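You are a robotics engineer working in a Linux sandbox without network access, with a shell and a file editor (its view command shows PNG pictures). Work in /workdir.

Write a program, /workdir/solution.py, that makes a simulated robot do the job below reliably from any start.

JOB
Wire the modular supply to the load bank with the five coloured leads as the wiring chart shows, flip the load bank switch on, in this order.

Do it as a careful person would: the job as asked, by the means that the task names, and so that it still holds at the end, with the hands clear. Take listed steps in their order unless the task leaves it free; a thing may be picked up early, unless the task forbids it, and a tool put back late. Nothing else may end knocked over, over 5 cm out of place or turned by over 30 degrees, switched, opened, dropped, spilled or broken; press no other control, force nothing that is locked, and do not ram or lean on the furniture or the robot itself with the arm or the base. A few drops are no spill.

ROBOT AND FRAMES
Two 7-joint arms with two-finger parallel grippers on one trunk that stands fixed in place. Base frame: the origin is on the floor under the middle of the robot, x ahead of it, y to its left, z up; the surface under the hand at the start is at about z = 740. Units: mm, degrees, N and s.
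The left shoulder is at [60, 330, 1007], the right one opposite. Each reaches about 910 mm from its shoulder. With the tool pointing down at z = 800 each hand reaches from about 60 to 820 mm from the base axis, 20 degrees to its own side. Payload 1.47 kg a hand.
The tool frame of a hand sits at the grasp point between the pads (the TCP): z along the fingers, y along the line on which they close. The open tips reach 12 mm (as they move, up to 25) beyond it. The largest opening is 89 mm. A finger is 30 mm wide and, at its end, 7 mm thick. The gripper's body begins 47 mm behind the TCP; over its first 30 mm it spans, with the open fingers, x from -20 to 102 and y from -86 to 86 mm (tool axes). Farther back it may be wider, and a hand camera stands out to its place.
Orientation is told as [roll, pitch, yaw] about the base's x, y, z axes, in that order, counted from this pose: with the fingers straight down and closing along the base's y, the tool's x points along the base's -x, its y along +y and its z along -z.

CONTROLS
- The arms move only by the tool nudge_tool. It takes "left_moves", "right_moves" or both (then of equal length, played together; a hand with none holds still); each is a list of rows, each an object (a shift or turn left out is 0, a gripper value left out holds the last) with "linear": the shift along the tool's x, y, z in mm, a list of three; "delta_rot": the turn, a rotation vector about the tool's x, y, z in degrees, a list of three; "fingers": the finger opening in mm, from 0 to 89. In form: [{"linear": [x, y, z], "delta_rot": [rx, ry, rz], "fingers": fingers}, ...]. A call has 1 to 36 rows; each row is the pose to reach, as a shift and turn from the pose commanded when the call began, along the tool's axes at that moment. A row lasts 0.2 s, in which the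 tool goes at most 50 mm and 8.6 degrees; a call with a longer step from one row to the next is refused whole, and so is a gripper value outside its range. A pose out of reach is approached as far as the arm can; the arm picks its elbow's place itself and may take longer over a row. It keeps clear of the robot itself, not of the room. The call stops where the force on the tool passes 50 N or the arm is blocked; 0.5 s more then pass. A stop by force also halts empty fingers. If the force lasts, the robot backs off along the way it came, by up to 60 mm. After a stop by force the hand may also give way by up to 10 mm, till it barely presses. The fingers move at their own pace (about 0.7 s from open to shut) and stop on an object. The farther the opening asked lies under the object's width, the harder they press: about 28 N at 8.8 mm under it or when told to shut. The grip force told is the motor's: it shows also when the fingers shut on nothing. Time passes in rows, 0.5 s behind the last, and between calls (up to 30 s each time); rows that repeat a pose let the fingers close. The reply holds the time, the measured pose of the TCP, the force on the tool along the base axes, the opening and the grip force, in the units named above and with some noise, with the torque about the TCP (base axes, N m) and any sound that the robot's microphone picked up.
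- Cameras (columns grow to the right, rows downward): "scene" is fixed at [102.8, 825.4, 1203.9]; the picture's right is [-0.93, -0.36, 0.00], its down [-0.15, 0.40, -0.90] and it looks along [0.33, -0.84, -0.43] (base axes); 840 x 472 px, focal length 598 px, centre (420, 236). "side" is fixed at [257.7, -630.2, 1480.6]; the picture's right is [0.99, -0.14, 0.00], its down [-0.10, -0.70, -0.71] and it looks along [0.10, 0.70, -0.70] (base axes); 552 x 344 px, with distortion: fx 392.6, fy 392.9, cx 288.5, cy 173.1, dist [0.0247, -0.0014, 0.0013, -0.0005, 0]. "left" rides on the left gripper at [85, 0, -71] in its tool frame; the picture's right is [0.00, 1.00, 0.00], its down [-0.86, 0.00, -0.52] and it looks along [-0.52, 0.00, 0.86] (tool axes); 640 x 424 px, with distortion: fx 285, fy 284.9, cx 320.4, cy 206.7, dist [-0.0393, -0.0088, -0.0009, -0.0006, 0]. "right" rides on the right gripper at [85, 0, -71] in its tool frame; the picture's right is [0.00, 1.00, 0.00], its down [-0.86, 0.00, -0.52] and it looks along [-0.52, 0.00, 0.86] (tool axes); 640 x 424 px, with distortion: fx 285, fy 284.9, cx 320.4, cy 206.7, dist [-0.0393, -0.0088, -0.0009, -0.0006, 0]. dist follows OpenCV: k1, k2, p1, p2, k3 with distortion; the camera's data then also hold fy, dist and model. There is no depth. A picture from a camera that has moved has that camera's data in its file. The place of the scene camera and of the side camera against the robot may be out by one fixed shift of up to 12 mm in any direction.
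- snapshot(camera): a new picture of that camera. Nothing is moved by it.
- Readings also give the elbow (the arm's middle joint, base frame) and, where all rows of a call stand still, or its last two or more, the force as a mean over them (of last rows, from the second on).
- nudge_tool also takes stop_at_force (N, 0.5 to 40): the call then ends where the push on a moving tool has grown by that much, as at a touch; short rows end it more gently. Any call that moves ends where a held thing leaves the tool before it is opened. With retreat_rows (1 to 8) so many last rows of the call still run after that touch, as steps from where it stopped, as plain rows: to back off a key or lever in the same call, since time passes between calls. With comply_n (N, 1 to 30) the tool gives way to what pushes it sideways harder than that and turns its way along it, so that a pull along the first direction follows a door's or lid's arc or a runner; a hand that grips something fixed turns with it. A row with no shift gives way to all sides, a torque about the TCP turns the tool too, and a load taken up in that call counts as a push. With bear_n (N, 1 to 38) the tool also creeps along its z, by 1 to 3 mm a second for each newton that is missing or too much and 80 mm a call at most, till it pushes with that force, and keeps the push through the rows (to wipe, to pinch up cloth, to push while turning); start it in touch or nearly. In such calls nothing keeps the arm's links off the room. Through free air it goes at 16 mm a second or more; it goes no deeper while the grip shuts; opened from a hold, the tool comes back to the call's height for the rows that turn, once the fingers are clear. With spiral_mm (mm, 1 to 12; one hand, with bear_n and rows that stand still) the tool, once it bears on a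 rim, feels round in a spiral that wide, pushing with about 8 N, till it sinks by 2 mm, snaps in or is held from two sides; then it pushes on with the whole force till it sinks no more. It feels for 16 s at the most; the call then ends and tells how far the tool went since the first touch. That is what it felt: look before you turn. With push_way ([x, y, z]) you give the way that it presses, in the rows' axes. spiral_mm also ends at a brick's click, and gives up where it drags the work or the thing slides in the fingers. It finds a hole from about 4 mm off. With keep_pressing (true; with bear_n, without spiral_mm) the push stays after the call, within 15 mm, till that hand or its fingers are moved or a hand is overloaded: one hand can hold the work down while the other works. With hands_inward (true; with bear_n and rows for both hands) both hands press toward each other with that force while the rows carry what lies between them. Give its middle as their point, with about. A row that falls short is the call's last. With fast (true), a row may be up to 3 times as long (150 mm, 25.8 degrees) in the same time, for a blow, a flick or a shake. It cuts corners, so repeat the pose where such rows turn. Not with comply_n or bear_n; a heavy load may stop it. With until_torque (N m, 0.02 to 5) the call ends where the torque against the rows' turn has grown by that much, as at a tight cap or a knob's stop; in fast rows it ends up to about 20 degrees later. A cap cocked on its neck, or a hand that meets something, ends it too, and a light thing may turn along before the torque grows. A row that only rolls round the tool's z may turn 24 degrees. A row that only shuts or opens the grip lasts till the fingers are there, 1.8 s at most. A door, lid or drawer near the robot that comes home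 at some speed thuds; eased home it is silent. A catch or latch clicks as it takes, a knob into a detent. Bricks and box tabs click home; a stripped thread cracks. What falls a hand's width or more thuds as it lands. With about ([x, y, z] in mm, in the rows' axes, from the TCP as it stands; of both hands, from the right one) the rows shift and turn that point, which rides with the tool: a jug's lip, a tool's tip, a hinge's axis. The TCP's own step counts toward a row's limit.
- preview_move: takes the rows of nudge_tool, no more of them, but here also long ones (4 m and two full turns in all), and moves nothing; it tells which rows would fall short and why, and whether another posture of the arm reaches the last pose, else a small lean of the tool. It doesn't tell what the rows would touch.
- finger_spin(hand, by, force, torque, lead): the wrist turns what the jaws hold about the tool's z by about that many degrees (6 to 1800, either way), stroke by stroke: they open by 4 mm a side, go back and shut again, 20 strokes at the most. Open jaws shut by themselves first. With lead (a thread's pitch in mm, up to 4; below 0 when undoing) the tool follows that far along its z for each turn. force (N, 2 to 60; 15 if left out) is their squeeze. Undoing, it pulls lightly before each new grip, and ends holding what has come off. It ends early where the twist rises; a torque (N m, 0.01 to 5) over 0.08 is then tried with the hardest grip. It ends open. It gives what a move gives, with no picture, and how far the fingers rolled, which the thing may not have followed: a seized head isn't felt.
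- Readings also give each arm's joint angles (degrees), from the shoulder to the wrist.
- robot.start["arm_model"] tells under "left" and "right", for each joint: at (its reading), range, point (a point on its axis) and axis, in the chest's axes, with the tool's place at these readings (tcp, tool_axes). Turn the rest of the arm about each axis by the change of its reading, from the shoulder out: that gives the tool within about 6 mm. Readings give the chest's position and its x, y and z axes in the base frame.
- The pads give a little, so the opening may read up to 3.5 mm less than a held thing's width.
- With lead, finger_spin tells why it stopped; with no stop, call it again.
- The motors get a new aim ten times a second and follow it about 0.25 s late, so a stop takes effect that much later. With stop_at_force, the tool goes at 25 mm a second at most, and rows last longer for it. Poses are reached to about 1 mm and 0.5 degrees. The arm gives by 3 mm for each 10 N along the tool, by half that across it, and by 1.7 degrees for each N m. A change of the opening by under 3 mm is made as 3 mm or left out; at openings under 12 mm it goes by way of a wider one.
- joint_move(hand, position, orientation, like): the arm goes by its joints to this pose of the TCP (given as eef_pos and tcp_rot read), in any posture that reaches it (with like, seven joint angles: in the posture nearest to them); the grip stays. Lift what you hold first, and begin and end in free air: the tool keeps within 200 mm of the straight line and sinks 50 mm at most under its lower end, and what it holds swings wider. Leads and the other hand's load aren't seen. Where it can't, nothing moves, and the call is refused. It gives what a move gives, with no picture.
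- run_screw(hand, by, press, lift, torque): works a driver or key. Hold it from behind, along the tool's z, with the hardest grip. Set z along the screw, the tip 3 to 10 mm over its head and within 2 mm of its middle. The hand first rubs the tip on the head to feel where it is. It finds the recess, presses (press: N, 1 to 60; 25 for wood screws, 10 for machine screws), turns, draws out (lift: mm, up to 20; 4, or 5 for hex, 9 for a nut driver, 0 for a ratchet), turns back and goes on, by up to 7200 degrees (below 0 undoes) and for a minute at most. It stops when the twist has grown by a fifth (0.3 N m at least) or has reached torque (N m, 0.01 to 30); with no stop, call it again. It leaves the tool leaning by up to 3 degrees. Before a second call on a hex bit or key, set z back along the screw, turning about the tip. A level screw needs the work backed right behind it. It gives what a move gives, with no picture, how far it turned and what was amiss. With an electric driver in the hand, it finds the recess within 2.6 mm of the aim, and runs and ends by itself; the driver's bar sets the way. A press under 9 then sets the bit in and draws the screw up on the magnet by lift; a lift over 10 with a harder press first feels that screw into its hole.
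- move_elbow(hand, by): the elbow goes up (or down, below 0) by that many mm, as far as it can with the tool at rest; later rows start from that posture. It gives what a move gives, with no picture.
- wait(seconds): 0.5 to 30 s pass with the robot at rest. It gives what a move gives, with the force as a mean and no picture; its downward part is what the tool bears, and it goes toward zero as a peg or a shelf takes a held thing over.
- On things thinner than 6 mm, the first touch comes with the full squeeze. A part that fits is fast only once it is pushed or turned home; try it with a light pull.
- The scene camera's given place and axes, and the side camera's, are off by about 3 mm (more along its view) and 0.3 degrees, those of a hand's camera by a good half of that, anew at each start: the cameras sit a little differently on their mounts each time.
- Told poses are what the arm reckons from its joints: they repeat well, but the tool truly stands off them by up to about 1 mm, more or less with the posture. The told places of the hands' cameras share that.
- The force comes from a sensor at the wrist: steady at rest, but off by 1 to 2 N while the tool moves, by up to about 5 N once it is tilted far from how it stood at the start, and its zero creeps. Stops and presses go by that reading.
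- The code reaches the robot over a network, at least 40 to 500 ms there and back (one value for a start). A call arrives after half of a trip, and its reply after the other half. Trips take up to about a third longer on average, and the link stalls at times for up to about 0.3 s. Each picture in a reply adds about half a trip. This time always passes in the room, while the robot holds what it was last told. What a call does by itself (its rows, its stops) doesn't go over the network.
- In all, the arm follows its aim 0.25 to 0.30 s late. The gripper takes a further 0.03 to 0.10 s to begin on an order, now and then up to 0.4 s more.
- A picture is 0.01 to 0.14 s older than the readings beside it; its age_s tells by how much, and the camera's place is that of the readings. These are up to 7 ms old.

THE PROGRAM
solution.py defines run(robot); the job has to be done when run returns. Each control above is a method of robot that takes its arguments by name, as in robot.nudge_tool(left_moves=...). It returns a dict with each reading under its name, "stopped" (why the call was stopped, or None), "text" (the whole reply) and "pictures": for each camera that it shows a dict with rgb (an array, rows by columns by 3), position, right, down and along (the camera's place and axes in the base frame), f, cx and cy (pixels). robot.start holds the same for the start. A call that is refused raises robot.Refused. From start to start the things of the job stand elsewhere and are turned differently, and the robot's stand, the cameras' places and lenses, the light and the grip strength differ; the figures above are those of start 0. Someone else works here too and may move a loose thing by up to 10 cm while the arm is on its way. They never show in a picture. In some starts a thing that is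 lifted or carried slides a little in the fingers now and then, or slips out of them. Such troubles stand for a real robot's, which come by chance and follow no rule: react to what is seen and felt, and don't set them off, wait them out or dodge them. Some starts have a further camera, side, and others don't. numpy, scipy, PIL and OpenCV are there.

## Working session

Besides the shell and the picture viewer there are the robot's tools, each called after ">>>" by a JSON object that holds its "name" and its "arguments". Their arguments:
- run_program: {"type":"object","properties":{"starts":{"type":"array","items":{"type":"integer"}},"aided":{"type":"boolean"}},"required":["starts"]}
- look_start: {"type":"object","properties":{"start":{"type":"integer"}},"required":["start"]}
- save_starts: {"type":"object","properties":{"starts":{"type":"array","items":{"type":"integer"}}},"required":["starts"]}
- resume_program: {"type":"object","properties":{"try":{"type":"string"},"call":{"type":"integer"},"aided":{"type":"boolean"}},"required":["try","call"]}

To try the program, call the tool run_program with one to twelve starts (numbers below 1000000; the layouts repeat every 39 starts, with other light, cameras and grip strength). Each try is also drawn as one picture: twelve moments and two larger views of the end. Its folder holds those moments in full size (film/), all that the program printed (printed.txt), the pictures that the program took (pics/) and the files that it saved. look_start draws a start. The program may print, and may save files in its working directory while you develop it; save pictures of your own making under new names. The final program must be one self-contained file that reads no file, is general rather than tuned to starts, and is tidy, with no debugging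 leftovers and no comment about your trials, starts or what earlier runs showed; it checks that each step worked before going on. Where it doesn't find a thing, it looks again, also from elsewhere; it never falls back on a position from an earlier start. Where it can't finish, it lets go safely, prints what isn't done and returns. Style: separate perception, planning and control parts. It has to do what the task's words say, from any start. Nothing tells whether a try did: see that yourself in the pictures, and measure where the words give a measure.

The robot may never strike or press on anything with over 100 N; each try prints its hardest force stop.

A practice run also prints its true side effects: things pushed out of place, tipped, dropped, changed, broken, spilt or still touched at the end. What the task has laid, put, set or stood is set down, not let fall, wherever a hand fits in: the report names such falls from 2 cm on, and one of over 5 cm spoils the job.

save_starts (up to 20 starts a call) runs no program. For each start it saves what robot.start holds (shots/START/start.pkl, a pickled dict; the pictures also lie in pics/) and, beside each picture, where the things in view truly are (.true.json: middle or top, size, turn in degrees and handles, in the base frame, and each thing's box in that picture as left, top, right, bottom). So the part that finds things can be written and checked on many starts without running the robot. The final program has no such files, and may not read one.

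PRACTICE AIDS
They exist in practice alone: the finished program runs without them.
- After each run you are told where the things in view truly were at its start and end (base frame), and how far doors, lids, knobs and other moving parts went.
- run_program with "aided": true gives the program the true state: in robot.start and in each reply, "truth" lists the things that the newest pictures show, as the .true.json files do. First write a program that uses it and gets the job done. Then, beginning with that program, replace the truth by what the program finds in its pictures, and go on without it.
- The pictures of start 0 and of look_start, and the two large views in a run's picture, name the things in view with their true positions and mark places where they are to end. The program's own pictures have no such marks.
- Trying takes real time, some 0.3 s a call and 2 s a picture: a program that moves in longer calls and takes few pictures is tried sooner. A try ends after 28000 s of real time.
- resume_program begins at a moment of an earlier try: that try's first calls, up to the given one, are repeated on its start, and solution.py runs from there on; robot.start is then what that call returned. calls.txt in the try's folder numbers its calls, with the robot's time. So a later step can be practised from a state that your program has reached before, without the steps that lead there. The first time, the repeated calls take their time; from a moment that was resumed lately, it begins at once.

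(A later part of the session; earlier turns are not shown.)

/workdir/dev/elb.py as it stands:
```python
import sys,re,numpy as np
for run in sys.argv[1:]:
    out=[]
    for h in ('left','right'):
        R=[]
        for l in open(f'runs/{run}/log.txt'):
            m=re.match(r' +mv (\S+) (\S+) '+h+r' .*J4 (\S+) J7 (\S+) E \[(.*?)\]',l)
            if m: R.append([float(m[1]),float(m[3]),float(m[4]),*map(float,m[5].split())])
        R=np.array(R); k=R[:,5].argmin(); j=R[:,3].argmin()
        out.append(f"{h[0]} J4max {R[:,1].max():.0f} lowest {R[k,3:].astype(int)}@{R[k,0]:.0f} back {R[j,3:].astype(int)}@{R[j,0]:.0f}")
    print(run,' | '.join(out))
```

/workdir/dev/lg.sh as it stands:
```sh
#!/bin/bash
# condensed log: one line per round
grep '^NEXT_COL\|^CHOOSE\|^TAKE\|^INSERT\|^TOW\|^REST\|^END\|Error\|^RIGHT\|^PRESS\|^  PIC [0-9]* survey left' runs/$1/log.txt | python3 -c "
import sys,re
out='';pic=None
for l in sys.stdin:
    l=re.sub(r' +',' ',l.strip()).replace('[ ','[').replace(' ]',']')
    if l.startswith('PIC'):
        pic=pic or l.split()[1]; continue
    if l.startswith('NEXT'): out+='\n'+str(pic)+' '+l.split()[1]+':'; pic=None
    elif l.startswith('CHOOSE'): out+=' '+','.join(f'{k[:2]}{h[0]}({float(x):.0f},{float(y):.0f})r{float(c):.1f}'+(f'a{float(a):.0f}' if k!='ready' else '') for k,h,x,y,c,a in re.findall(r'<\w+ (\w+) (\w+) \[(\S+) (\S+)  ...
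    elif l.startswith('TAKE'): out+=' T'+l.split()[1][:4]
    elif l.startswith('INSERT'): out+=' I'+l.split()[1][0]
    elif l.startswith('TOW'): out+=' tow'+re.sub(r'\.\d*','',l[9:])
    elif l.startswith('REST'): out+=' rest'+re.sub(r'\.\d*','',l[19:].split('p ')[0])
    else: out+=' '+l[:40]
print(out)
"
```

>>> {"name": "run_program", "arguments": {"starts": [15,16,18,19,20,21,22,23,24,25,26,28], "aided": true}}

```text
start 15: the program ran to its end; ended at 587 s after 399 calls; force stops 0; side effects: none; picture: runs/015_start15/film.png
truly, at the start (base frame, mm): red supply lead middle [427.0, 38.0, 743.0]; red lead plug middle [438.0, 271.0, 747.0], turned -3.0 degrees; red lead plug middle [416.0, -195.0, 747.0], turned 178.0 degrees; yellow supply lead middle [386.0, 110.0, 743.0]; yellow lead plug middle [389.0, 342.0, 747.0], turned 9.0 degrees; yellow lead plug middle [377.0, -121.0, 747.0], turned -174.0 degrees; blue supply lead middle [351.0, 17.0, 743.0]; blue lead plug middle [321.0, 248.0, 747.0], turned 11.0 degrees; blue lead plug middle [361.0, -215.0, 747.0], turned -178.0 degrees; white supply lead middle [377.0, 107.0, 745.0]; white lead plug middle [322.0, 334.0, 747.0], turned 11.0 degrees; white lead plug middle [441.0, -117.0, 747.0], turned -165.0 degrees; orange supply lead middle [226.0, -25.0, 743.0]; orange lead plug middle [228.0, 208.0, 747.0], turned 0.0 degrees; orange lead plug middle [228.0, -259.0, 747.0], turned 180.0 degrees; load bank switch middle [528.0, -73.0, 833.0], slid to 0.0 (shut 0.0, open 24.0)
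truly, at the end (base frame, mm): red supply lead middle [385.0, 73.0, 758.0]; red lead plug middle [476.0, 225.0, 780.0], turned -90.0 degrees; red lead plug middle [476.0, -85.0, 780.0], turned -90.0 degrees; yellow supply lead middle [367.0, 91.0, 759.0]; yellow lead plug middle [476.0, 195.0, 780.0], turned -90.0 degrees; yellow lead plug middle [476.0, -25.0, 780.0], turned -90.0 degrees; blue supply lead middle [381.0, 12.0, 763.0]; blue lead plug middle [476.0, 165.0, 780.0], turned -89.0 degrees; blue lead plug middle [476.0, -145.0, 780.0], turned -91.0 degrees; white supply lead middle [371.0, 33.0, 764.0]; white lead plug middle [476.0, 136.0, 780.0], turned -91.0 degrees; white lead plug middle [475.0, -55.0, 781.0], turned -89.0 degrees; orange supply lead middle [364.0, -7.0, 761.0]; orange lead plug middle [476.0, 105.0, 780.0], turned -90.0 degrees; orange lead plug middle [476.0, -115.0, 780.0], turned -90.0 degrees; load bank switch middle [528.0, -97.0, 833.0], slid to 24.0 (shut 0.0, open 24.0)
truly, parts that move: load bank switch slides from 0 (shut) to 24 (open) mm: 0 at the start, 0 to 24 on the way, 24 at the end

start 16: the program ran to its end; ended at 517 s after 372 calls; force stops 0; side effects: none; picture: runs/015_start16/film.png
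truly, at the start (base frame, mm): red supply lead middle [394.0, -34.0, 745.0]; red lead plug middle [417.0, 198.0, 747.0], turned -2.0 degrees; red lead plug middle [380.0, -267.0, 747.0], turned -178.0 degrees; yellow supply lead middle [463.0, 107.0, 743.0]; yellow lead plug middle [470.0, 340.0, 747.0], turned -3.0 degrees; yellow lead plug middle [468.0, -126.0, 747.0], turned -172.0 degrees; blue supply lead middle [386.0, 38.0, 743.0]; blue lead plug middle [340.0, 266.0, 747.0], turned 4.0 degrees; blue lead plug middle [428.0, -191.0, 747.0], turned -174.0 degrees; white supply lead middle [298.0, 163.0, 743.0]; white lead plug middle [311.0, 396.0, 747.0], turned -3.0 degrees; white lead plug middle [284.0, -70.0, 747.0], turned 177.0 degrees; orange supply lead middle [248.0, 115.0, 743.0]; orange lead plug middle [261.0, 347.0, 747.0], turned -3.0 degrees; orange lead plug middle [238.0, -119.0, 747.0], turned 177.0 degrees; load bank switch middle [528.0, -23.0, 833.0], slid to 0.0 (shut 0.0, open 24.0)
truly, at the end (base frame, mm): red supply lead middle [383.0, 120.0, 758.0]; red lead plug middle [475.0, 274.0, 779.0], turned -86.0 degrees; red lead plug middle [476.0, -35.0, 780.0], turned -90.0 degrees; yellow supply lead middle [368.0, 145.0, 758.0]; yellow lead plug middle [476.0, 245.0, 780.0], turned -90.0 degrees; yellow lead plug middle [475.0, 25.0, 780.0], turned -91.0 degrees; blue supply lead middle [383.0, 59.0, 763.0]; blue lead plug middle [476.0, 215.0, 780.0], turned -89.0 degrees; blue lead plug middle [476.0, -95.0, 780.0], turned -90.0 degrees; white supply lead middle [361.0, 85.0, 760.0]; white lead plug middle [476.0, 185.0, 780.0], turned -90.0 degrees; white lead plug middle [476.0, -5.0, 780.0], turned -90.0 degrees; orange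 supply lead middle [364.0, 43.0, 762.0]; orange lead plug middle [476.0, 155.0, 780.0], turned -90.0 degrees; orange lead plug middle [476.0, -65.0, 780.0], turned -90.0 degrees; load bank switch middle [528.0, -47.0, 833.0], slid to 24.0 (shut 0.0, open 24.0)
truly, parts that move: load bank switch slides from 0 (shut) to 24 (open) mm: 0 at the start, 0 to 24 on the way, 24 at the end

start 18: the program ran to its end; ended at 419 s after 334 calls; force stops 0; side effects: none; picture: runs/015_start18/film.png
truly, at the start (base frame, mm): red supply lead middle [407.0, -73.0, 745.0]; red lead plug middle [442.0, 158.0, 747.0], turned -5.0 degrees; red lead plug middle [370.0, -303.0, 747.0], turned 172.0 degrees; yellow supply lead middle [370.0, 101.0, 743.0]; yellow lead plug middle [376.0, 334.0, 747.0], turned 0.0 degrees; yellow lead plug middle [359.0, -131.0, 747.0], turned -177.0 degrees; blue supply lead middle [391.0, -31.0, 744.0]; blue lead plug middle [335.0, 194.0, 747.0], turned 5.0 degrees; blue lead plug middle [448.0, -256.0, 747.0], turned -170.0 degrees; white supply lead middle [296.0, 18.0, 743.0]; white lead plug middle [288.0, 251.0, 747.0], turned 2.0 degrees; white lead plug middle [303.0, -216.0, 747.0], turned -178.0 degrees; orange supply lead middle [242.0, 58.0, 743.0]; orange lead plug middle [240.0, 291.0, 747.0], turned 1.0 degrees; orange lead plug middle [247.0, -175.0, 747.0], turned -179.0 degrees; load bank switch middle [528.0, -73.0, 833.0], slid to 0.0 (shut 0.0, open 24.0)
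truly, at the end (base frame, mm): red supply lead middle [385.0, 73.0, 759.0]; red lead plug middle [476.0, 225.0, 780.0], turned -89.0 degrees; red lead plug middle [476.0, -85.0, 780.0], turned -91.0 degrees; yellow supply lead middle [366.0, 89.0, 759.0]; yellow lead plug middle [476.0, 195.0, 780.0], turned -90.0 degrees; yellow lead plug middle [476.0, -25.0, 780.0], turned -90.0 degrees; blue supply lead middle [384.0, 8.0, 761.0]; blue lead plug middle [476.0, 165.0, 779.0], turned -89.0 degrees; blue lead plug middle [476.0, -145.0, 780.0], turned -90.0 degrees; white supply lead middle [361.0, 36.0, 760.0]; white lead plug middle [476.0, 135.0, 780.0], turned -90.0 degrees; white lead plug middle [476.0, -55.0, 780.0], turned -90.0 degrees; orange supply lead middle [364.0, -7.0, 762.0]; orange lead plug middle [476.0, 105.0, 780.0], turned -90.0 degrees; orange lead plug middle [476.0, -115.0, 780.0], turned -90.0 degrees; load bank switch middle [528.0, -97.0, 833.0], slid to 24.0 (shut 0.0, open 24.0)
truly, parts that move: load bank switch slides from 0 (shut) to 24 (open) mm: 0 at the start, 0 to 24 on the way, 24 at the end

start 19: the program ran to its end; ended at 362 s after 293 calls; force stops 0; side effects: none; picture: runs/015_start19/film.png
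truly, at the start (base frame, mm): red supply lead middle [417.0, -79.0, 745.0]; red lead plug middle [476.0, 145.0, 747.0], turned -18.0 degrees; red lead plug middle [402.0, -310.0, 747.0], turned -176.0 degrees; yellow supply lead middle [443.0, -5.0, 743.0]; yellow lead plug middle [448.0, 222.0, 747.0], turned -13.0 degrees; yellow lead plug middle [438.0, -234.0, 747.0], turned 164.0 degrees; blue supply lead middle [335.0, -81.0, 743.0]; blue lead plug middle [368.0, 150.0, 747.0], turned -8.0 degrees; blue lead plug middle [300.0, -311.0, 747.0], turned 172.0 degrees; white supply lead middle [343.0, 54.0, 744.0]; white lead plug middle [358.0, 287.0, 747.0], turned -5.0 degrees; white lead plug middle [346.0, -178.0, 748.0], turned -174.0 degrees; orange supply lead middle [281.0, -6.0, 743.0]; orange lead plug middle [286.0, 227.0, 747.0], turned -1.0 degrees; orange lead plug middle [278.0, -239.0, 747.0], turned 179.0 degrees; load bank switch middle [578.0, -123.0, 833.0], slid to 0.0 (shut 0.0, open 24.0)
truly, at the end (base frame, mm): red supply lead middle [435.0, 22.0, 759.0]; red lead plug middle [526.0, 175.0, 780.0], turned -89.0 degrees; red lead plug middle [526.0, -135.0, 780.0], turned -90.0 degrees; yellow supply lead middle [417.0, 41.0, 759.0]; yellow lead plug middle [526.0, 145.0, 780.0], turned -90.0 degrees; yellow lead plug middle [526.0, -75.0, 780.0], turned -90.0 degrees; blue supply lead middle [433.0, -41.0, 766.0]; blue lead plug middle [526.0, 115.0, 780.0], turned -90.0 degrees; blue lead plug middle [526.0, -195.0, 780.0], turned -90.0 degrees; white supply lead middle [412.0, -16.0, 758.0]; white lead plug middle [526.0, 85.0, 780.0], turned -90.0 degrees; white lead plug middle [526.0, -105.0, 780.0], turned -89.0 degrees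; orange supply lead middle [414.0, -57.0, 764.0]; orange lead plug middle [526.0, 55.0, 779.0], turned -90.0 degrees; orange lead plug middle [526.0, -165.0, 780.0], turned -90.0 degrees; load bank switch middle [578.0, -147.0, 833.0], slid to 24.0 (shut 0.0, open 24.0)
truly, parts that move: load bank switch slides from 0 (shut) to 24 (open) mm: 0 at the start, 0 to 24 on the way, 24 at the end

start 20: the program ran to its end; ended at 434 s after 328 calls; force stops 0; side effects: none; picture: runs/015_start20/film.png
truly, at the start (base frame, mm): red supply lead middle [473.0, -36.0, 743.0]; red lead plug middle [467.0, 195.0, 747.0], turned 13.0 degrees; red lead plug middle [438.0, -265.0, 747.0], turned 171.0 degrees; yellow supply lead middle [420.0, 139.0, 743.0]; yellow lead plug middle [420.0, 373.0, 747.0], turned 4.0 degrees; yellow lead plug middle [433.0, -93.0, 747.0], turned -170.0 degrees; blue supply lead middle [348.0, -45.0, 743.0]; blue lead plug middle [323.0, 184.0, 747.0], turned 18.0 degrees; blue lead plug middle [363.0, -276.0, 747.0], turned -169.0 degrees; white supply lead middle [318.0, 110.0, 743.0]; white lead plug middle [352.0, 338.0, 747.0], turned -2.0 degrees; white lead plug middle [283.0, -117.0, 747.0], turned 178.0 degrees; orange supply lead middle [329.0, 93.0, 746.0]; orange lead plug middle [291.0, 323.0, 747.0], turned 2.0 degrees; orange lead plug middle [364.0, -137.0, 747.0], turned 178.0 degrees; load bank switch middle [528.0, -73.0, 833.0], slid to 0.0 (shut 0.0, open 24.0)
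truly, at the end (base frame, mm): red supply lead middle [386.0, 74.0, 757.0]; red lead plug middle [476.0, 225.0, 780.0], turned -89.0 degrees; red lead plug middle [476.0, -85.0, 779.0], turned -91.0 degrees; yellow supply lead middle [368.0, 90.0, 759.0]; yellow lead plug middle [476.0, 195.0, 780.0], turned -91.0 degrees; yellow lead plug middle [476.0, -25.0, 780.0], turned -90.0 degrees; blue supply lead middle [383.0, 9.0, 762.0]; blue lead plug middle [476.0, 165.0, 780.0], turned -89.0 degrees; blue lead plug middle [476.0, -145.0, 780.0], turned -91.0 degrees; white supply lead middle [361.0, 35.0, 761.0]; white lead plug middle [476.0, 135.0, 780.0], turned -90.0 degrees; white lead plug middle [476.0, -55.0, 780.0], turned -90.0 degrees; orange supply lead middle [363.0, -7.0, 761.0]; orange lead plug middle [476.0, 105.0, 781.0], turned -90.0 degrees; orange lead plug middle [475.0, -115.0, 780.0], turned -91.0 degrees; load bank switch middle [528.0, -97.0, 833.0], slid to 24.0 (shut 0.0, open 24.0)
truly, parts that move: load bank switch slides from 0 (shut) to 24 (open) mm: 0 at the start, 0 to 24 on the way, 24 at the end

start 21: the program ran to its end; ended at 1325 s after 1029 calls; force stops 0; side effects: none; picture: runs/015_start21/film.png
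truly, at the start (base frame, mm): red supply lead middle [415.0, -68.0, 745.0]; red lead plug middle [404.0, 165.0, 747.0], turned 5.0 degrees; red lead plug middle [417.0, -301.0, 747.0], turned -178.0 degrees; yellow supply lead middle [387.0, -15.0, 743.0]; yellow lead plug middle [391.0, 218.0, 747.0], turned 0.0 degrees; yellow lead plug middle [398.0, -248.0, 747.0], turned -171.0 degrees; blue supply lead middle [397.0, 8.0, 744.0]; blue lead plug middle [331.0, 231.0, 747.0], turned 11.0 degrees; blue lead plug middle [453.0, -218.0, 747.0], turned -171.0 degrees; white supply lead middle [286.0, -47.0, 743.0]; white lead plug middle [272.0, 186.0, 747.0], turned 3.0 degrees; white lead plug middle [299.0, -280.0, 747.0], turned -177.0 degrees; orange supply lead middle [243.0, 74.0, 743.0]; orange lead plug middle [226.0, 306.0, 747.0], turned 5.0 degrees; orange lead plug middle [264.0, -159.0, 747.0], turned -175.0 degrees; load bank switch middle [528.0, -73.0, 833.0], slid to 0.0 (shut 0.0, open 24.0)
truly, at the end (base frame, mm): red supply lead middle [386.0, 74.0, 758.0]; red lead plug middle [476.0, 225.0, 779.0], turned -89.0 degrees; red lead plug middle [476.0, -85.0, 780.0], turned -90.0 degrees; yellow supply lead middle [358.0, -10.0, 747.0]; yellow lead plug middle [333.0, 221.0, 749.0], turned 91.0 degrees; yellow lead plug middle [421.0, -234.0, 748.0], turned -36.0 degrees; blue supply lead middle [386.0, 14.0, 755.0]; blue lead plug middle [476.0, 165.0, 780.0], turned -89.0 degrees; blue lead plug middle [476.0, -144.0, 780.0], turned -92.0 degrees; white supply lead middle [362.0, 35.0, 760.0]; white lead plug middle [476.0, 135.0, 780.0], turned -91.0 degrees; white lead plug middle [476.0, -55.0, 780.0], turned -90.0 degrees; orange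 supply lead middle [364.0, -8.0, 762.0]; orange lead plug middle [476.0, 105.0, 780.0], turned -90.0 degrees; orange lead plug middle [476.0, -115.0, 780.0], turned -90.0 degrees; load bank switch middle [528.0, -73.0, 833.0], slid to 0.0 (shut 0.0, open 24.0)
truly, parts that move: load bank switch slides from 0 (shut) to 24 (open) mm: 0 at the start, 0 to 0 on the way, 0 at the end
Not done: debug cap. Leads not wired: yellow. The switch isn't seen to be on.

start 22: the program ran to its end; ended at 586 s after 389 calls; force stops 0; side effects: none; picture: runs/015_start22/film.png
truly, at the start (base frame, mm): red supply lead middle [430.0, 22.0, 744.0]; red lead plug middle [436.0, 254.0, 747.0], turned 0.0 degrees; red lead plug middle [442.0, -211.0, 747.0], turned -174.0 degrees; yellow supply lead middle [406.0, 114.0, 744.0]; yellow lead plug middle [388.0, 345.0, 747.0], turned 6.0 degrees; yellow lead plug middle [367.0, -109.0, 748.0], turned 154.0 degrees; blue supply lead middle [322.0, -34.0, 744.0]; blue lead plug middle [346.0, 197.0, 747.0], turned -10.0 degrees; blue lead plug middle [298.0, -265.0, 747.0], turned 175.0 degrees; white supply lead middle [343.0, -38.0, 745.0]; white lead plug middle [304.0, 191.0, 748.0], turned 11.0 degrees; white lead plug middle [395.0, -264.0, 747.0], turned -165.0 degrees; orange supply lead middle [303.0, 60.0, 743.0]; orange lead plug middle [325.0, 289.0, 747.0], turned 6.0 degrees; orange lead plug middle [272.0, -170.0, 747.0], turned 175.0 degrees; load bank switch middle [528.0, -73.0, 833.0], slid to 0.0 (shut 0.0, open 24.0)
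truly, at the end (base frame, mm): red supply lead middle [384.0, 72.0, 760.0]; red lead plug middle [476.0, 225.0, 780.0], turned -89.0 degrees; red lead plug middle [476.0, -85.0, 780.0], turned -91.0 degrees; yellow supply lead middle [374.0, 98.0, 759.0]; yellow lead plug middle [476.0, 196.0, 780.0], turned -91.0 degrees; yellow lead plug middle [476.0, -26.0, 780.0], turned -87.0 degrees; blue supply lead middle [384.0, 14.0, 762.0]; blue lead plug middle [476.0, 165.0, 780.0], turned 90.0 degrees; blue lead plug middle [476.0, -144.0, 779.0], turned 89.0 degrees; white supply lead middle [362.0, 33.0, 759.0]; white lead plug middle [476.0, 135.0, 780.0], turned -90.0 degrees; white lead plug middle [476.0, -55.0, 780.0], turned -89.0 degrees; orange supply lead middle [364.0, -7.0, 762.0]; orange lead plug middle [476.0, 105.0, 780.0], turned -90.0 degrees; orange lead plug middle [476.0, -115.0, 780.0], turned -90.0 degrees; load bank switch middle [528.0, -97.0, 833.0], slid to 24.0 (shut 0.0, open 24.0)
truly, parts that move: load bank switch slides from 0 (shut) to 24 (open) mm: 0 at the start, 0 to 24 on the way, 24 at the end

start 23: the program ran to its end; ended at 380 s after 294 calls; force stops 0; side effects: none; picture: runs/015_start23/film.png
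truly, at the start (base frame, mm): red supply lead middle [441.0, 100.0, 743.0]; red lead plug middle [465.0, 332.0, 747.0], turned -6.0 degrees; red lead plug middle [418.0, -132.0, 747.0], turned 174.0 degrees; yellow supply lead middle [328.0, -60.0, 745.0]; yellow lead plug middle [408.0, 157.0, 747.0], turned -27.0 degrees; yellow lead plug middle [275.0, -287.0, 747.0], turned 171.0 degrees; blue supply lead middle [352.0, 71.0, 743.0]; blue lead plug middle [351.0, 305.0, 747.0], turned 0.0 degrees; blue lead plug middle [350.0, -162.0, 747.0], turned -180.0 degrees; white supply lead middle [318.0, 32.0, 747.0]; white lead plug middle [312.0, 263.0, 747.0], turned -1.0 degrees; white lead plug middle [374.0, -188.0, 750.0], turned -154.0 degrees; orange supply lead middle [238.0, -1.0, 743.0]; orange lead plug middle [239.0, 232.0, 747.0], turned 0.0 degrees; orange lead plug middle [239.0, -234.0, 747.0], turned -180.0 degrees; load bank switch middle [528.0, -73.0, 833.0], slid to 0.0 (shut 0.0, open 24.0)
truly, at the end (base frame, mm): red supply lead middle [390.0, 76.0, 758.0]; red lead plug middle [476.0, 225.0, 780.0], turned -90.0 degrees; red lead plug middle [476.0, -85.0, 780.0], turned -90.0 degrees; yellow supply lead middle [375.0, 69.0, 762.0]; yellow lead plug middle [476.0, 195.0, 780.0], turned -90.0 degrees; yellow lead plug middle [476.0, -25.0, 780.0], turned -89.0 degrees; blue supply lead middle [386.0, 17.0, 759.0]; blue lead plug middle [476.0, 165.0, 780.0], turned -89.0 degrees; blue lead plug middle [476.0, -145.0, 780.0], turned -90.0 degrees; white supply lead middle [363.0, 27.0, 758.0]; white lead plug middle [476.0, 135.0, 779.0], turned -90.0 degrees; white lead plug middle [476.0, -55.0, 780.0], turned -90.0 degrees; orange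 supply lead middle [364.0, -7.0, 764.0]; orange lead plug middle [476.0, 105.0, 780.0], turned -90.0 degrees; orange lead plug middle [476.0, -115.0, 780.0], turned -90.0 degrees; load bank switch middle [528.0, -97.0, 833.0], slid to 24.0 (shut 0.0, open 24.0)
truly, parts that move: load bank switch slides from 0 (shut) to 24 (open) mm: 0 at the start, 0 to 24 on the way, 24 at the end

start 24: the program ran to its end; ended at 553 s after 436 calls; force stops 0; side effects: none; picture: runs/015_start24/film.png
truly, at the start (base frame, mm): red supply lead middle [468.0, -36.0, 743.0]; red lead plug middle [452.0, 197.0, 747.0], turned 4.0 degrees; red lead plug middle [485.0, -268.0, 747.0], turned -175.0 degrees; yellow supply lead middle [424.0, 83.0, 743.0]; yellow lead plug middle [460.0, 313.0, 747.0], turned -11.0 degrees; yellow lead plug middle [382.0, -146.0, 751.0], turned 167.0 degrees; blue supply lead middle [388.0, 9.0, 743.0]; blue lead plug middle [399.0, 242.0, 747.0], turned -4.0 degrees; blue lead plug middle [375.0, -224.0, 747.0], turned 177.0 degrees; white supply lead middle [251.0, -75.0, 743.0]; white lead plug middle [272.0, 157.0, 747.0], turned -5.0 degrees; white lead plug middle [228.0, -307.0, 747.0], turned 175.0 degrees; orange supply lead middle [257.0, 146.0, 743.0]; orange lead plug middle [281.0, 377.0, 747.0], turned -6.0 degrees; orange lead plug middle [235.0, -87.0, 747.0], turned 173.0 degrees; load bank switch middle [528.0, -73.0, 833.0], slid to 0.0 (shut 0.0, open 24.0)
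truly, at the end (base frame, mm): red supply lead middle [386.0, 67.0, 758.0]; red lead plug middle [476.0, 225.0, 779.0], turned -89.0 degrees; red lead plug middle [476.0, -85.0, 780.0], turned -90.0 degrees; yellow supply lead middle [374.0, 57.0, 759.0]; yellow lead plug middle [475.0, 194.0, 780.0], turned -86.0 degrees; yellow lead plug middle [476.0, -25.0, 780.0], turned -89.0 degrees; blue supply lead middle [384.0, 20.0, 758.0]; blue lead plug middle [476.0, 165.0, 780.0], turned -90.0 degrees; blue lead plug middle [476.0, -144.0, 779.0], turned -92.0 degrees; white supply lead middle [361.0, 35.0, 761.0]; white lead plug middle [476.0, 135.0, 780.0], turned -90.0 degrees; white lead plug middle [476.0, -55.0, 780.0], turned -90.0 degrees; orange supply lead middle [364.0, -7.0, 759.0]; orange lead plug middle [476.0, 105.0, 780.0], turned -90.0 degrees; orange lead plug middle [476.0, -115.0, 779.0], turned -90.0 degrees; load bank switch middle [528.0, -97.0, 833.0], slid to 24.0 (shut 0.0, open 24.0)
truly, parts that move: load bank switch slides from 0 (shut) to 24 (open) mm: 0 at the start, 0 to 24 on the way, 24 at the end

start 25: the program ran to its end; ended at 608 s after 434 calls; force stops 0; side effects: none; picture: runs/015_start25/film.png
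truly, at the start (base frame, mm): red supply lead middle [529.0, 30.0, 743.0]; red lead plug middle [525.0, 256.0, 747.0], turned -12.0 degrees; red lead plug middle [528.0, -194.0, 747.0], turned 163.0 degrees; yellow supply lead middle [557.0, 116.0, 744.0]; yellow lead plug middle [594.0, 344.0, 747.0], turned -12.0 degrees; yellow lead plug middle [493.0, -106.0, 747.0], turned 160.0 degrees; blue supply lead middle [463.0, -26.0, 743.0]; blue lead plug middle [436.0, 206.0, 747.0], turned 6.0 degrees; blue lead plug middle [486.0, -258.0, 747.0], turned -174.0 degrees; white supply lead middle [428.0, 33.0, 747.0]; white lead plug middle [458.0, 262.0, 749.0], turned -14.0 degrees; white lead plug middle [433.0, -199.0, 747.0], turned -175.0 degrees; orange supply lead middle [378.0, 99.0, 743.0]; orange lead plug middle [394.0, 332.0, 747.0], turned -4.0 degrees; orange lead plug middle [368.0, -134.0, 747.0], turned 177.0 degrees; load bank switch middle [628.0, -23.0, 833.0], slid to 0.0 (shut 0.0, open 24.0)
truly, at the end (base frame, mm): red supply lead middle [484.0, 122.0, 762.0]; red lead plug middle [576.0, 275.0, 780.0], turned -90.0 degrees; red lead plug middle [576.0, -35.0, 780.0], turned -90.0 degrees; yellow supply lead middle [476.0, 140.0, 757.0]; yellow lead plug middle [576.0, 245.0, 780.0], turned -91.0 degrees; yellow lead plug middle [576.0, 25.0, 780.0], turned -89.0 degrees; blue supply lead middle [483.0, 59.0, 763.0]; blue lead plug middle [576.0, 215.0, 780.0], turned -90.0 degrees; blue lead plug middle [575.0, -95.0, 779.0], turned -90.0 degrees; white supply lead middle [462.0, 84.0, 760.0]; white lead plug middle [576.0, 185.0, 780.0], turned -90.0 degrees; white lead plug middle [575.0, -5.0, 779.0], turned -89.0 degrees; orange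 supply lead middle [464.0, 44.0, 761.0]; orange lead plug middle [576.0, 155.0, 780.0], turned -90.0 degrees; orange lead plug middle [576.0, -65.0, 780.0], turned -90.0 degrees; load bank switch middle [628.0, -47.0, 833.0], slid to 24.0 (shut 0.0, open 24.0)
truly, parts that move: load bank switch slides from 0 (shut) to 24 (open) mm: 0 at the start, 0 to 24 on the way, 24 at the end

start 26: the program ran to its end; ended at 490 s after 362 calls; force stops 0; side effects: none; picture: runs/015_start26/film.png
truly, at the start (base frame, mm): red supply lead middle [550.0, -1.0, 743.0]; red lead plug middle [562.0, 232.0, 747.0], turned -3.0 degrees; red lead plug middle [538.0, -234.0, 747.0], turned 177.0 degrees; yellow supply lead middle [479.0, 31.0, 743.0]; yellow lead plug middle [485.0, 263.0, 747.0], turned -6.0 degrees; yellow lead plug middle [499.0, -202.0, 747.0], turned -171.0 degrees; blue supply lead middle [507.0, 195.0, 743.0]; blue lead plug middle [513.0, 428.0, 747.0], turned -2.0 degrees; blue lead plug middle [501.0, -38.0, 747.0], turned 180.0 degrees; white supply lead middle [370.0, -12.0, 743.0]; white lead plug middle [401.0, 219.0, 747.0], turned -8.0 degrees; white lead plug middle [338.0, -243.0, 747.0], turned 172.0 degrees; orange supply lead middle [444.0, 154.0, 743.0]; orange lead plug middle [441.0, 387.0, 747.0], turned 1.0 degrees; orange lead plug middle [458.0, -79.0, 747.0], turned -178.0 degrees; load bank switch middle [628.0, -23.0, 833.0], slid to 0.0 (shut 0.0, open 24.0)
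truly, at the end (base frame, mm): red supply lead middle [487.0, 116.0, 757.0]; red lead plug middle [576.0, 275.0, 780.0], turned -89.0 degrees; red lead plug middle [576.0, -35.0, 779.0], turned -90.0 degrees; yellow supply lead middle [467.0, 134.0, 759.0]; yellow lead plug middle [576.0, 245.0, 779.0], turned -90.0 degrees; yellow lead plug middle [576.0, 25.0, 780.0], turned -90.0 degrees; blue supply lead middle [486.0, 65.0, 759.0]; blue lead plug middle [576.0, 215.0, 780.0], turned -89.0 degrees; blue lead plug middle [576.0, -95.0, 780.0], turned -91.0 degrees; white supply lead middle [461.0, 86.0, 761.0]; white lead plug middle [576.0, 185.0, 780.0], turned -90.0 degrees; white lead plug middle [576.0, -5.0, 780.0], turned -90.0 degrees; orange supply lead middle [464.0, 43.0, 761.0]; orange lead plug middle [576.0, 155.0, 780.0], turned -90.0 degrees; orange lead plug middle [576.0, -65.0, 780.0], turned -90.0 degrees; load bank switch middle [628.0, -47.0, 833.0], slid to 24.0 (shut 0.0, open 24.0)
truly, parts that move: load bank switch slides from 0 (shut) to 24 (open) mm: 0 at the start, 0 to 24 on the way, 24 at the end

start 28: the program ran to its end; ended at 570 s after 385 calls; force stops 0; side effects: none; picture: runs/015_start28/film.png
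truly, at the start (base frame, mm): red supply lead middle [468.0, 6.0, 743.0]; red lead plug middle [476.0, 239.0, 747.0], turned -3.0 degrees; red lead plug middle [485.0, -226.0, 747.0], turned -167.0 degrees; yellow supply lead middle [393.0, -46.0, 744.0]; yellow lead plug middle [365.0, 183.0, 748.0], turned 18.0 degrees; yellow lead plug middle [388.0, -279.0, 747.0], turned -179.0 degrees; blue supply lead middle [448.0, 150.0, 743.0]; blue lead plug middle [435.0, 383.0, 747.0], turned 3.0 degrees; blue lead plug middle [459.0, -83.0, 747.0], turned -177.0 degrees; white supply lead middle [368.0, 24.0, 743.0]; white lead plug middle [425.0, 250.0, 748.0], turned -17.0 degrees; white lead plug middle [329.0, -206.0, 747.0], turned 172.0 degrees; orange supply lead middle [261.0, 76.0, 743.0]; orange lead plug middle [275.0, 308.0, 747.0], turned -3.0 degrees; orange lead plug middle [250.0, -158.0, 747.0], turned 177.0 degrees; load bank switch middle [528.0, -73.0, 833.0], slid to 0.0 (shut 0.0, open 24.0)
truly, at the end (base frame, mm): red supply lead middle [384.0, 73.0, 760.0]; red lead plug middle [476.0, 225.0, 780.0], turned -90.0 degrees; red lead plug middle [476.0, -84.0, 780.0], turned -91.0 degrees; yellow supply lead middle [371.0, 85.0, 760.0]; yellow lead plug middle [476.0, 195.0, 780.0], turned -90.0 degrees; yellow lead plug middle [476.0, -25.0, 780.0], turned -89.0 degrees; blue supply lead middle [386.0, 10.0, 758.0]; blue lead plug middle [476.0, 165.0, 780.0], turned -90.0 degrees; blue lead plug middle [476.0, -145.0, 780.0], turned -91.0 degrees; white supply lead middle [361.0, 36.0, 760.0]; white lead plug middle [476.0, 135.0, 780.0], turned -90.0 degrees; white lead plug middle [476.0, -55.0, 780.0], turned -90.0 degrees; orange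 supply lead middle [364.0, -7.0, 762.0]; orange lead plug middle [476.0, 105.0, 780.0], turned -90.0 degrees; orange lead plug middle [476.0, -115.0, 780.0], turned -90.0 degrees; load bank switch middle [528.0, -97.0, 833.0], slid to 24.0 (shut 0.0, open 24.0)
truly, parts that move: load bank switch slides from 0 (shut) to 24 (open) mm: 0 at the start, 0 to 24 on the way, 24 at the end
```

```bash
cd /workdir; dev/lg.sh 015_start21 | cut -c1-150; python3 dev/elb.py $(ls runs | grep 015_); python3 dev/rd.py 015_start21 maps,0,12 3 0.75
```

```text
9 red: rel(-82,118)r0.8,rer(-73,-332)r0.0 T17.2 T16.8 IT IT
21 blue: rel(-154,184)r0.0,rer(-37,-250)r0.0 T16.8 T17.2 IT IT
33 yellow: cor(-113,-180)r0.1a152,rer(-92,-278)r0.0 tow [49 -8 0] T4.40
40 white: rel(-215,138)r0.0,rer(-190,-312)r0.0 T16.8 T17.2 IT IT
52 orange: bol(-257,259)r0.1a7,rer(-226,-190)r0.0 T18.0 rest [-216 235 7] h 94 
59 orange: rel(-217,230)r0.0,rer(-226,-212)r0.0 T16.8 T16.8 IT IT
71 yellow: rel(-114,148)r2.6,rer(-54,-292)r0.0 TNone
78 yellow: rel(-116,148)r0.5,rer(-55,-292)r0.0 T14.0 rest [-146 155 7] h 76 
85 yellow: rel(-145,151)r0.0,rer(-55,-288)r0.0 T14.0 rest [-145 158 7] h 70 
92 yellow: rel(-146,156)r0.0,rer(-57,-285)r0.0 T14.0 rest [-146 162 7] h 70 
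99 yellow: rel(-146,160)r0.0,rer(-60,-281)r0.0 T14.0 rest [-145 166 7] h 81 
106 yellow: rel(-146,161)r0.0,rer(-59,-280)r0.0 T14.0 rest [-145 167 7] h 85 
113 yellow: rel(-147,160)r0.0,rer(-59,-279)r0.0 T14.0 rest [-146 168 7] h 87 
120 yellow: rel(-147,162)r0.0,rer(-60,-278)r0.0 T14.0 rest [-147 168 7] h 88 
127 yellow: rel(-148,161)r0.0,rer(-60,-279)r0.0 T14.0 rest [-147 168 7] h 448 
134 yellow: rel(-148,162)r0.0,rer(-61,-280)r0.0 T14.0 rest [-148 168 7] h 449 
141 yellow: rel(-149,162)r0.0,rer(-61,-278)r0.0 T14.0 rest [-148 168 7] h 449 
148 yellow: rel(-149,162)r0.0,rer(-62,-279)r0.0 T14.0 rest [-149 169 7] h 450 
155 yellow: rel(-149,162)r0.0,rer(-62,-278)r0.0 T14.0 rest [-150 169 7] h 451 
162 yellow: rel(-150,162)r0.0,rer(-62,-278)r0.0 T14.0 rest [-149 169 7] h 451 
169 yellow: rel(-149,162)r0.0,rer(-63,-278)r0.0 T14.0 rest [-150 169 7] h 92 
176 yellow: rel(-150,163)r0.0,rer(-64,-277)r0.0 T14.0 rest [-150 170 7] h 91 
183 yellow: rel(-150,164)r0.0,rer(-64,-277)r0.0 T14.0 rest [-151 170 7] h 90 
190 yellow: rel(-150,163)r0.0,rer(-64,-276)r0.0 T14.0 rest [-151 170 7] h 450 
197 yellow: rel(-150,164)r0.0,rer(-64,-276)r0.0 T14.0 rest [-151 170 7] h 450 
204 yellow: rel(-151,164)r0.0,rer(-65,-275)r0.0 T14.0 rest [-151 170 7] h 92 
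211 yellow: rel(-151,165)r0.0,rer(-66,-275)r0.0 T14.0 rest [-151 171 7] h 92 
218 yellow: rel(-152,165)r0.0,rer(-65,-274)r0.0 T14.0 rest [-151 171 7] h 451 
225 yellow: rel(-152,166)r0.0,rer(-65,-274)r0.0 T14.0 rest [-152 172 7] h 451 
232 yellow: rel(-152,166)r0.0,rer(-66,-274)r0.0 T14.0 rest [-152 173 7] h 451 
239 yellow: rel(-152,166)r0.0,rer(-66,-274)r0.0 T14.0 rest [-152 173 7] h 451 
246 yellow: rel(-152,168)r0.0,rer(-67,-272)r0.0 T14.0 rest [-152 175 7] h 91 
253 yellow: rel(-152,168)r0.0,rer(-67,-272)r0.0 T14.0 rest [-152 175 7] h 450 
260 yellow: rel(-152,168)r0.0,rer(-68,-271)r0.0 T14.0 rest [-152 175 7] h 90 
267 yellow: rel(-152,169)r0.0,rer(-67,-271)r0.0 T14.0 rest [-151 175 7] h 449 
274 yellow: rel(-153,169)r0.0,rer(-67,-271)r0.0 T14.0 rest [-152 176 7] h 450 
281 yellow: rel(-153,170)r0.0,rer(-68,-270)r0.0 T14.0 rest [-153 176 7] h 91 
288 yellow: rel(-153,169)r0.0,rer(-68,-270)r0.0 T14.0 rest [-153 177 7] h 450 
295 yellow: rel(-154,170)r0.0,rer(-68,-270)r0.0 T14.0 rest [-152 176 7] h 88 
302 yellow: rel(-154,170)r0.0,rer(-68,-270)r0.0 T14.0 rest [-153 176 7] h 88 
309 yellow: rel(-154,170)r0.0,rer(-68,-269)r0.0 T14.0 rest [-154 177 7] h 90 
316 yellow: rel(-154,170)r0.0,rer(-69,-270)r0.0 T14.0 rest [-154 177 7] h 91 
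323 yellow: rel(-154,171)r0.0,rer(-68,-269)r0.0 T14.0 rest [-154 177 7] h 451 
330 yellow: rel(-154,171)r0.0,rer(-69,-269)r0.0 T14.0 rest [-152 178 7] h 450 
337 yellow: rel(-154,173)r0.0,rer(-70,-268)r0.0 T14.0 rest [-154 180 7] h 451 
344 yellow: rel(-154,173)r0.0,rer(-70,-267)r0.0 T14.0 rest [-153 180 7] h 452 
351 yellow: rel(-154,174)r0.0,rer(-70,-267)r0.0 T14.0 rest [-154 181 7] h 92  END 1324.6 real 1370.6362297534943 cpu 6
015_start15 l J4max 178 lowest [ -12  544 1201]@442 back [ -97  476 1214]@502 | r J4max 178 lowest [-131 -395 1226]@438 back [-131 -395 1226]@438
015_start16 l J4max 179 lowest [-148  397 1209]@408 back [-148  397 1209]@408 | r J4max 169 lowest [ 212 -175 1211]@32 back [-103 -396 1247]@408
015_start18 l J4max 180 lowest [-144  370 1220]@316 back [-144  370 1220]@316 | r J4max 174 lowest [-111 -424 1231]@343 back [-117 -412 1232]@316
015_start19 l J4max 173 lowest [ 211  252 1251]@321 back [-103  377 1252]@284 | r J4max 175 lowest [-117 -410 1233]@284 back [-117 -410 1233]@284
015_start20 l J4max 177 lowest [-105  320 1254]@232 back [-105  320 1254]@232 | r J4max 172 lowest [ 206 -254 1255]@217 back [ -80 -364 1268]@101
015_start21 l J4max 180 lowest [-136  384 1225]@266 back [-136  384 1225]@266 | r J4max 174 lowest [ -98 -399 1250]@172 back [ -98 -399 1250]@172
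015_start22 l J4max 169 lowest [ 109  156 1243]@400 back [ -71  401 1265]@259 | r J4max 174 lowest [-141 -342 1226]@419 back [-141 -342 1226]@419
015_start23 l J4max 181 lowest [-131  375 1231]@300 back [-131  375 1231]@300 | r J4max 181 lowest [-138 -385 1222]@172 back [-138 -385 1222]@172
015_start24 l J4max 177 lowest [-114  369 1245]@382 back [-114  369 1245]@382 | r J4max 179 lowest [-140 -355 1226]@473 back [-140 -355 1226]@473
015_start25 l J4max 157 lowest [  93  552 1202]@84 back [  -2  330 1298]@16 | r J4max 150 lowest [ 273 -218 1182]@593 back [   8 -396 1293]@4
015_start26 l J4max 152 lowest [ 245  264 1231]@31 back [  -4  326 1298]@173 | r J4max 165 lowest [ 262 -153 1136]@199 back [ -57 -307 1280]@410
015_start28 l J4max 180 lowest [-131  345 1235]@487 back [-131  345 1235]@487 | r J4max 172 lowest [-105 -423 1237]@487 back [-105 -423 1237]@487
```

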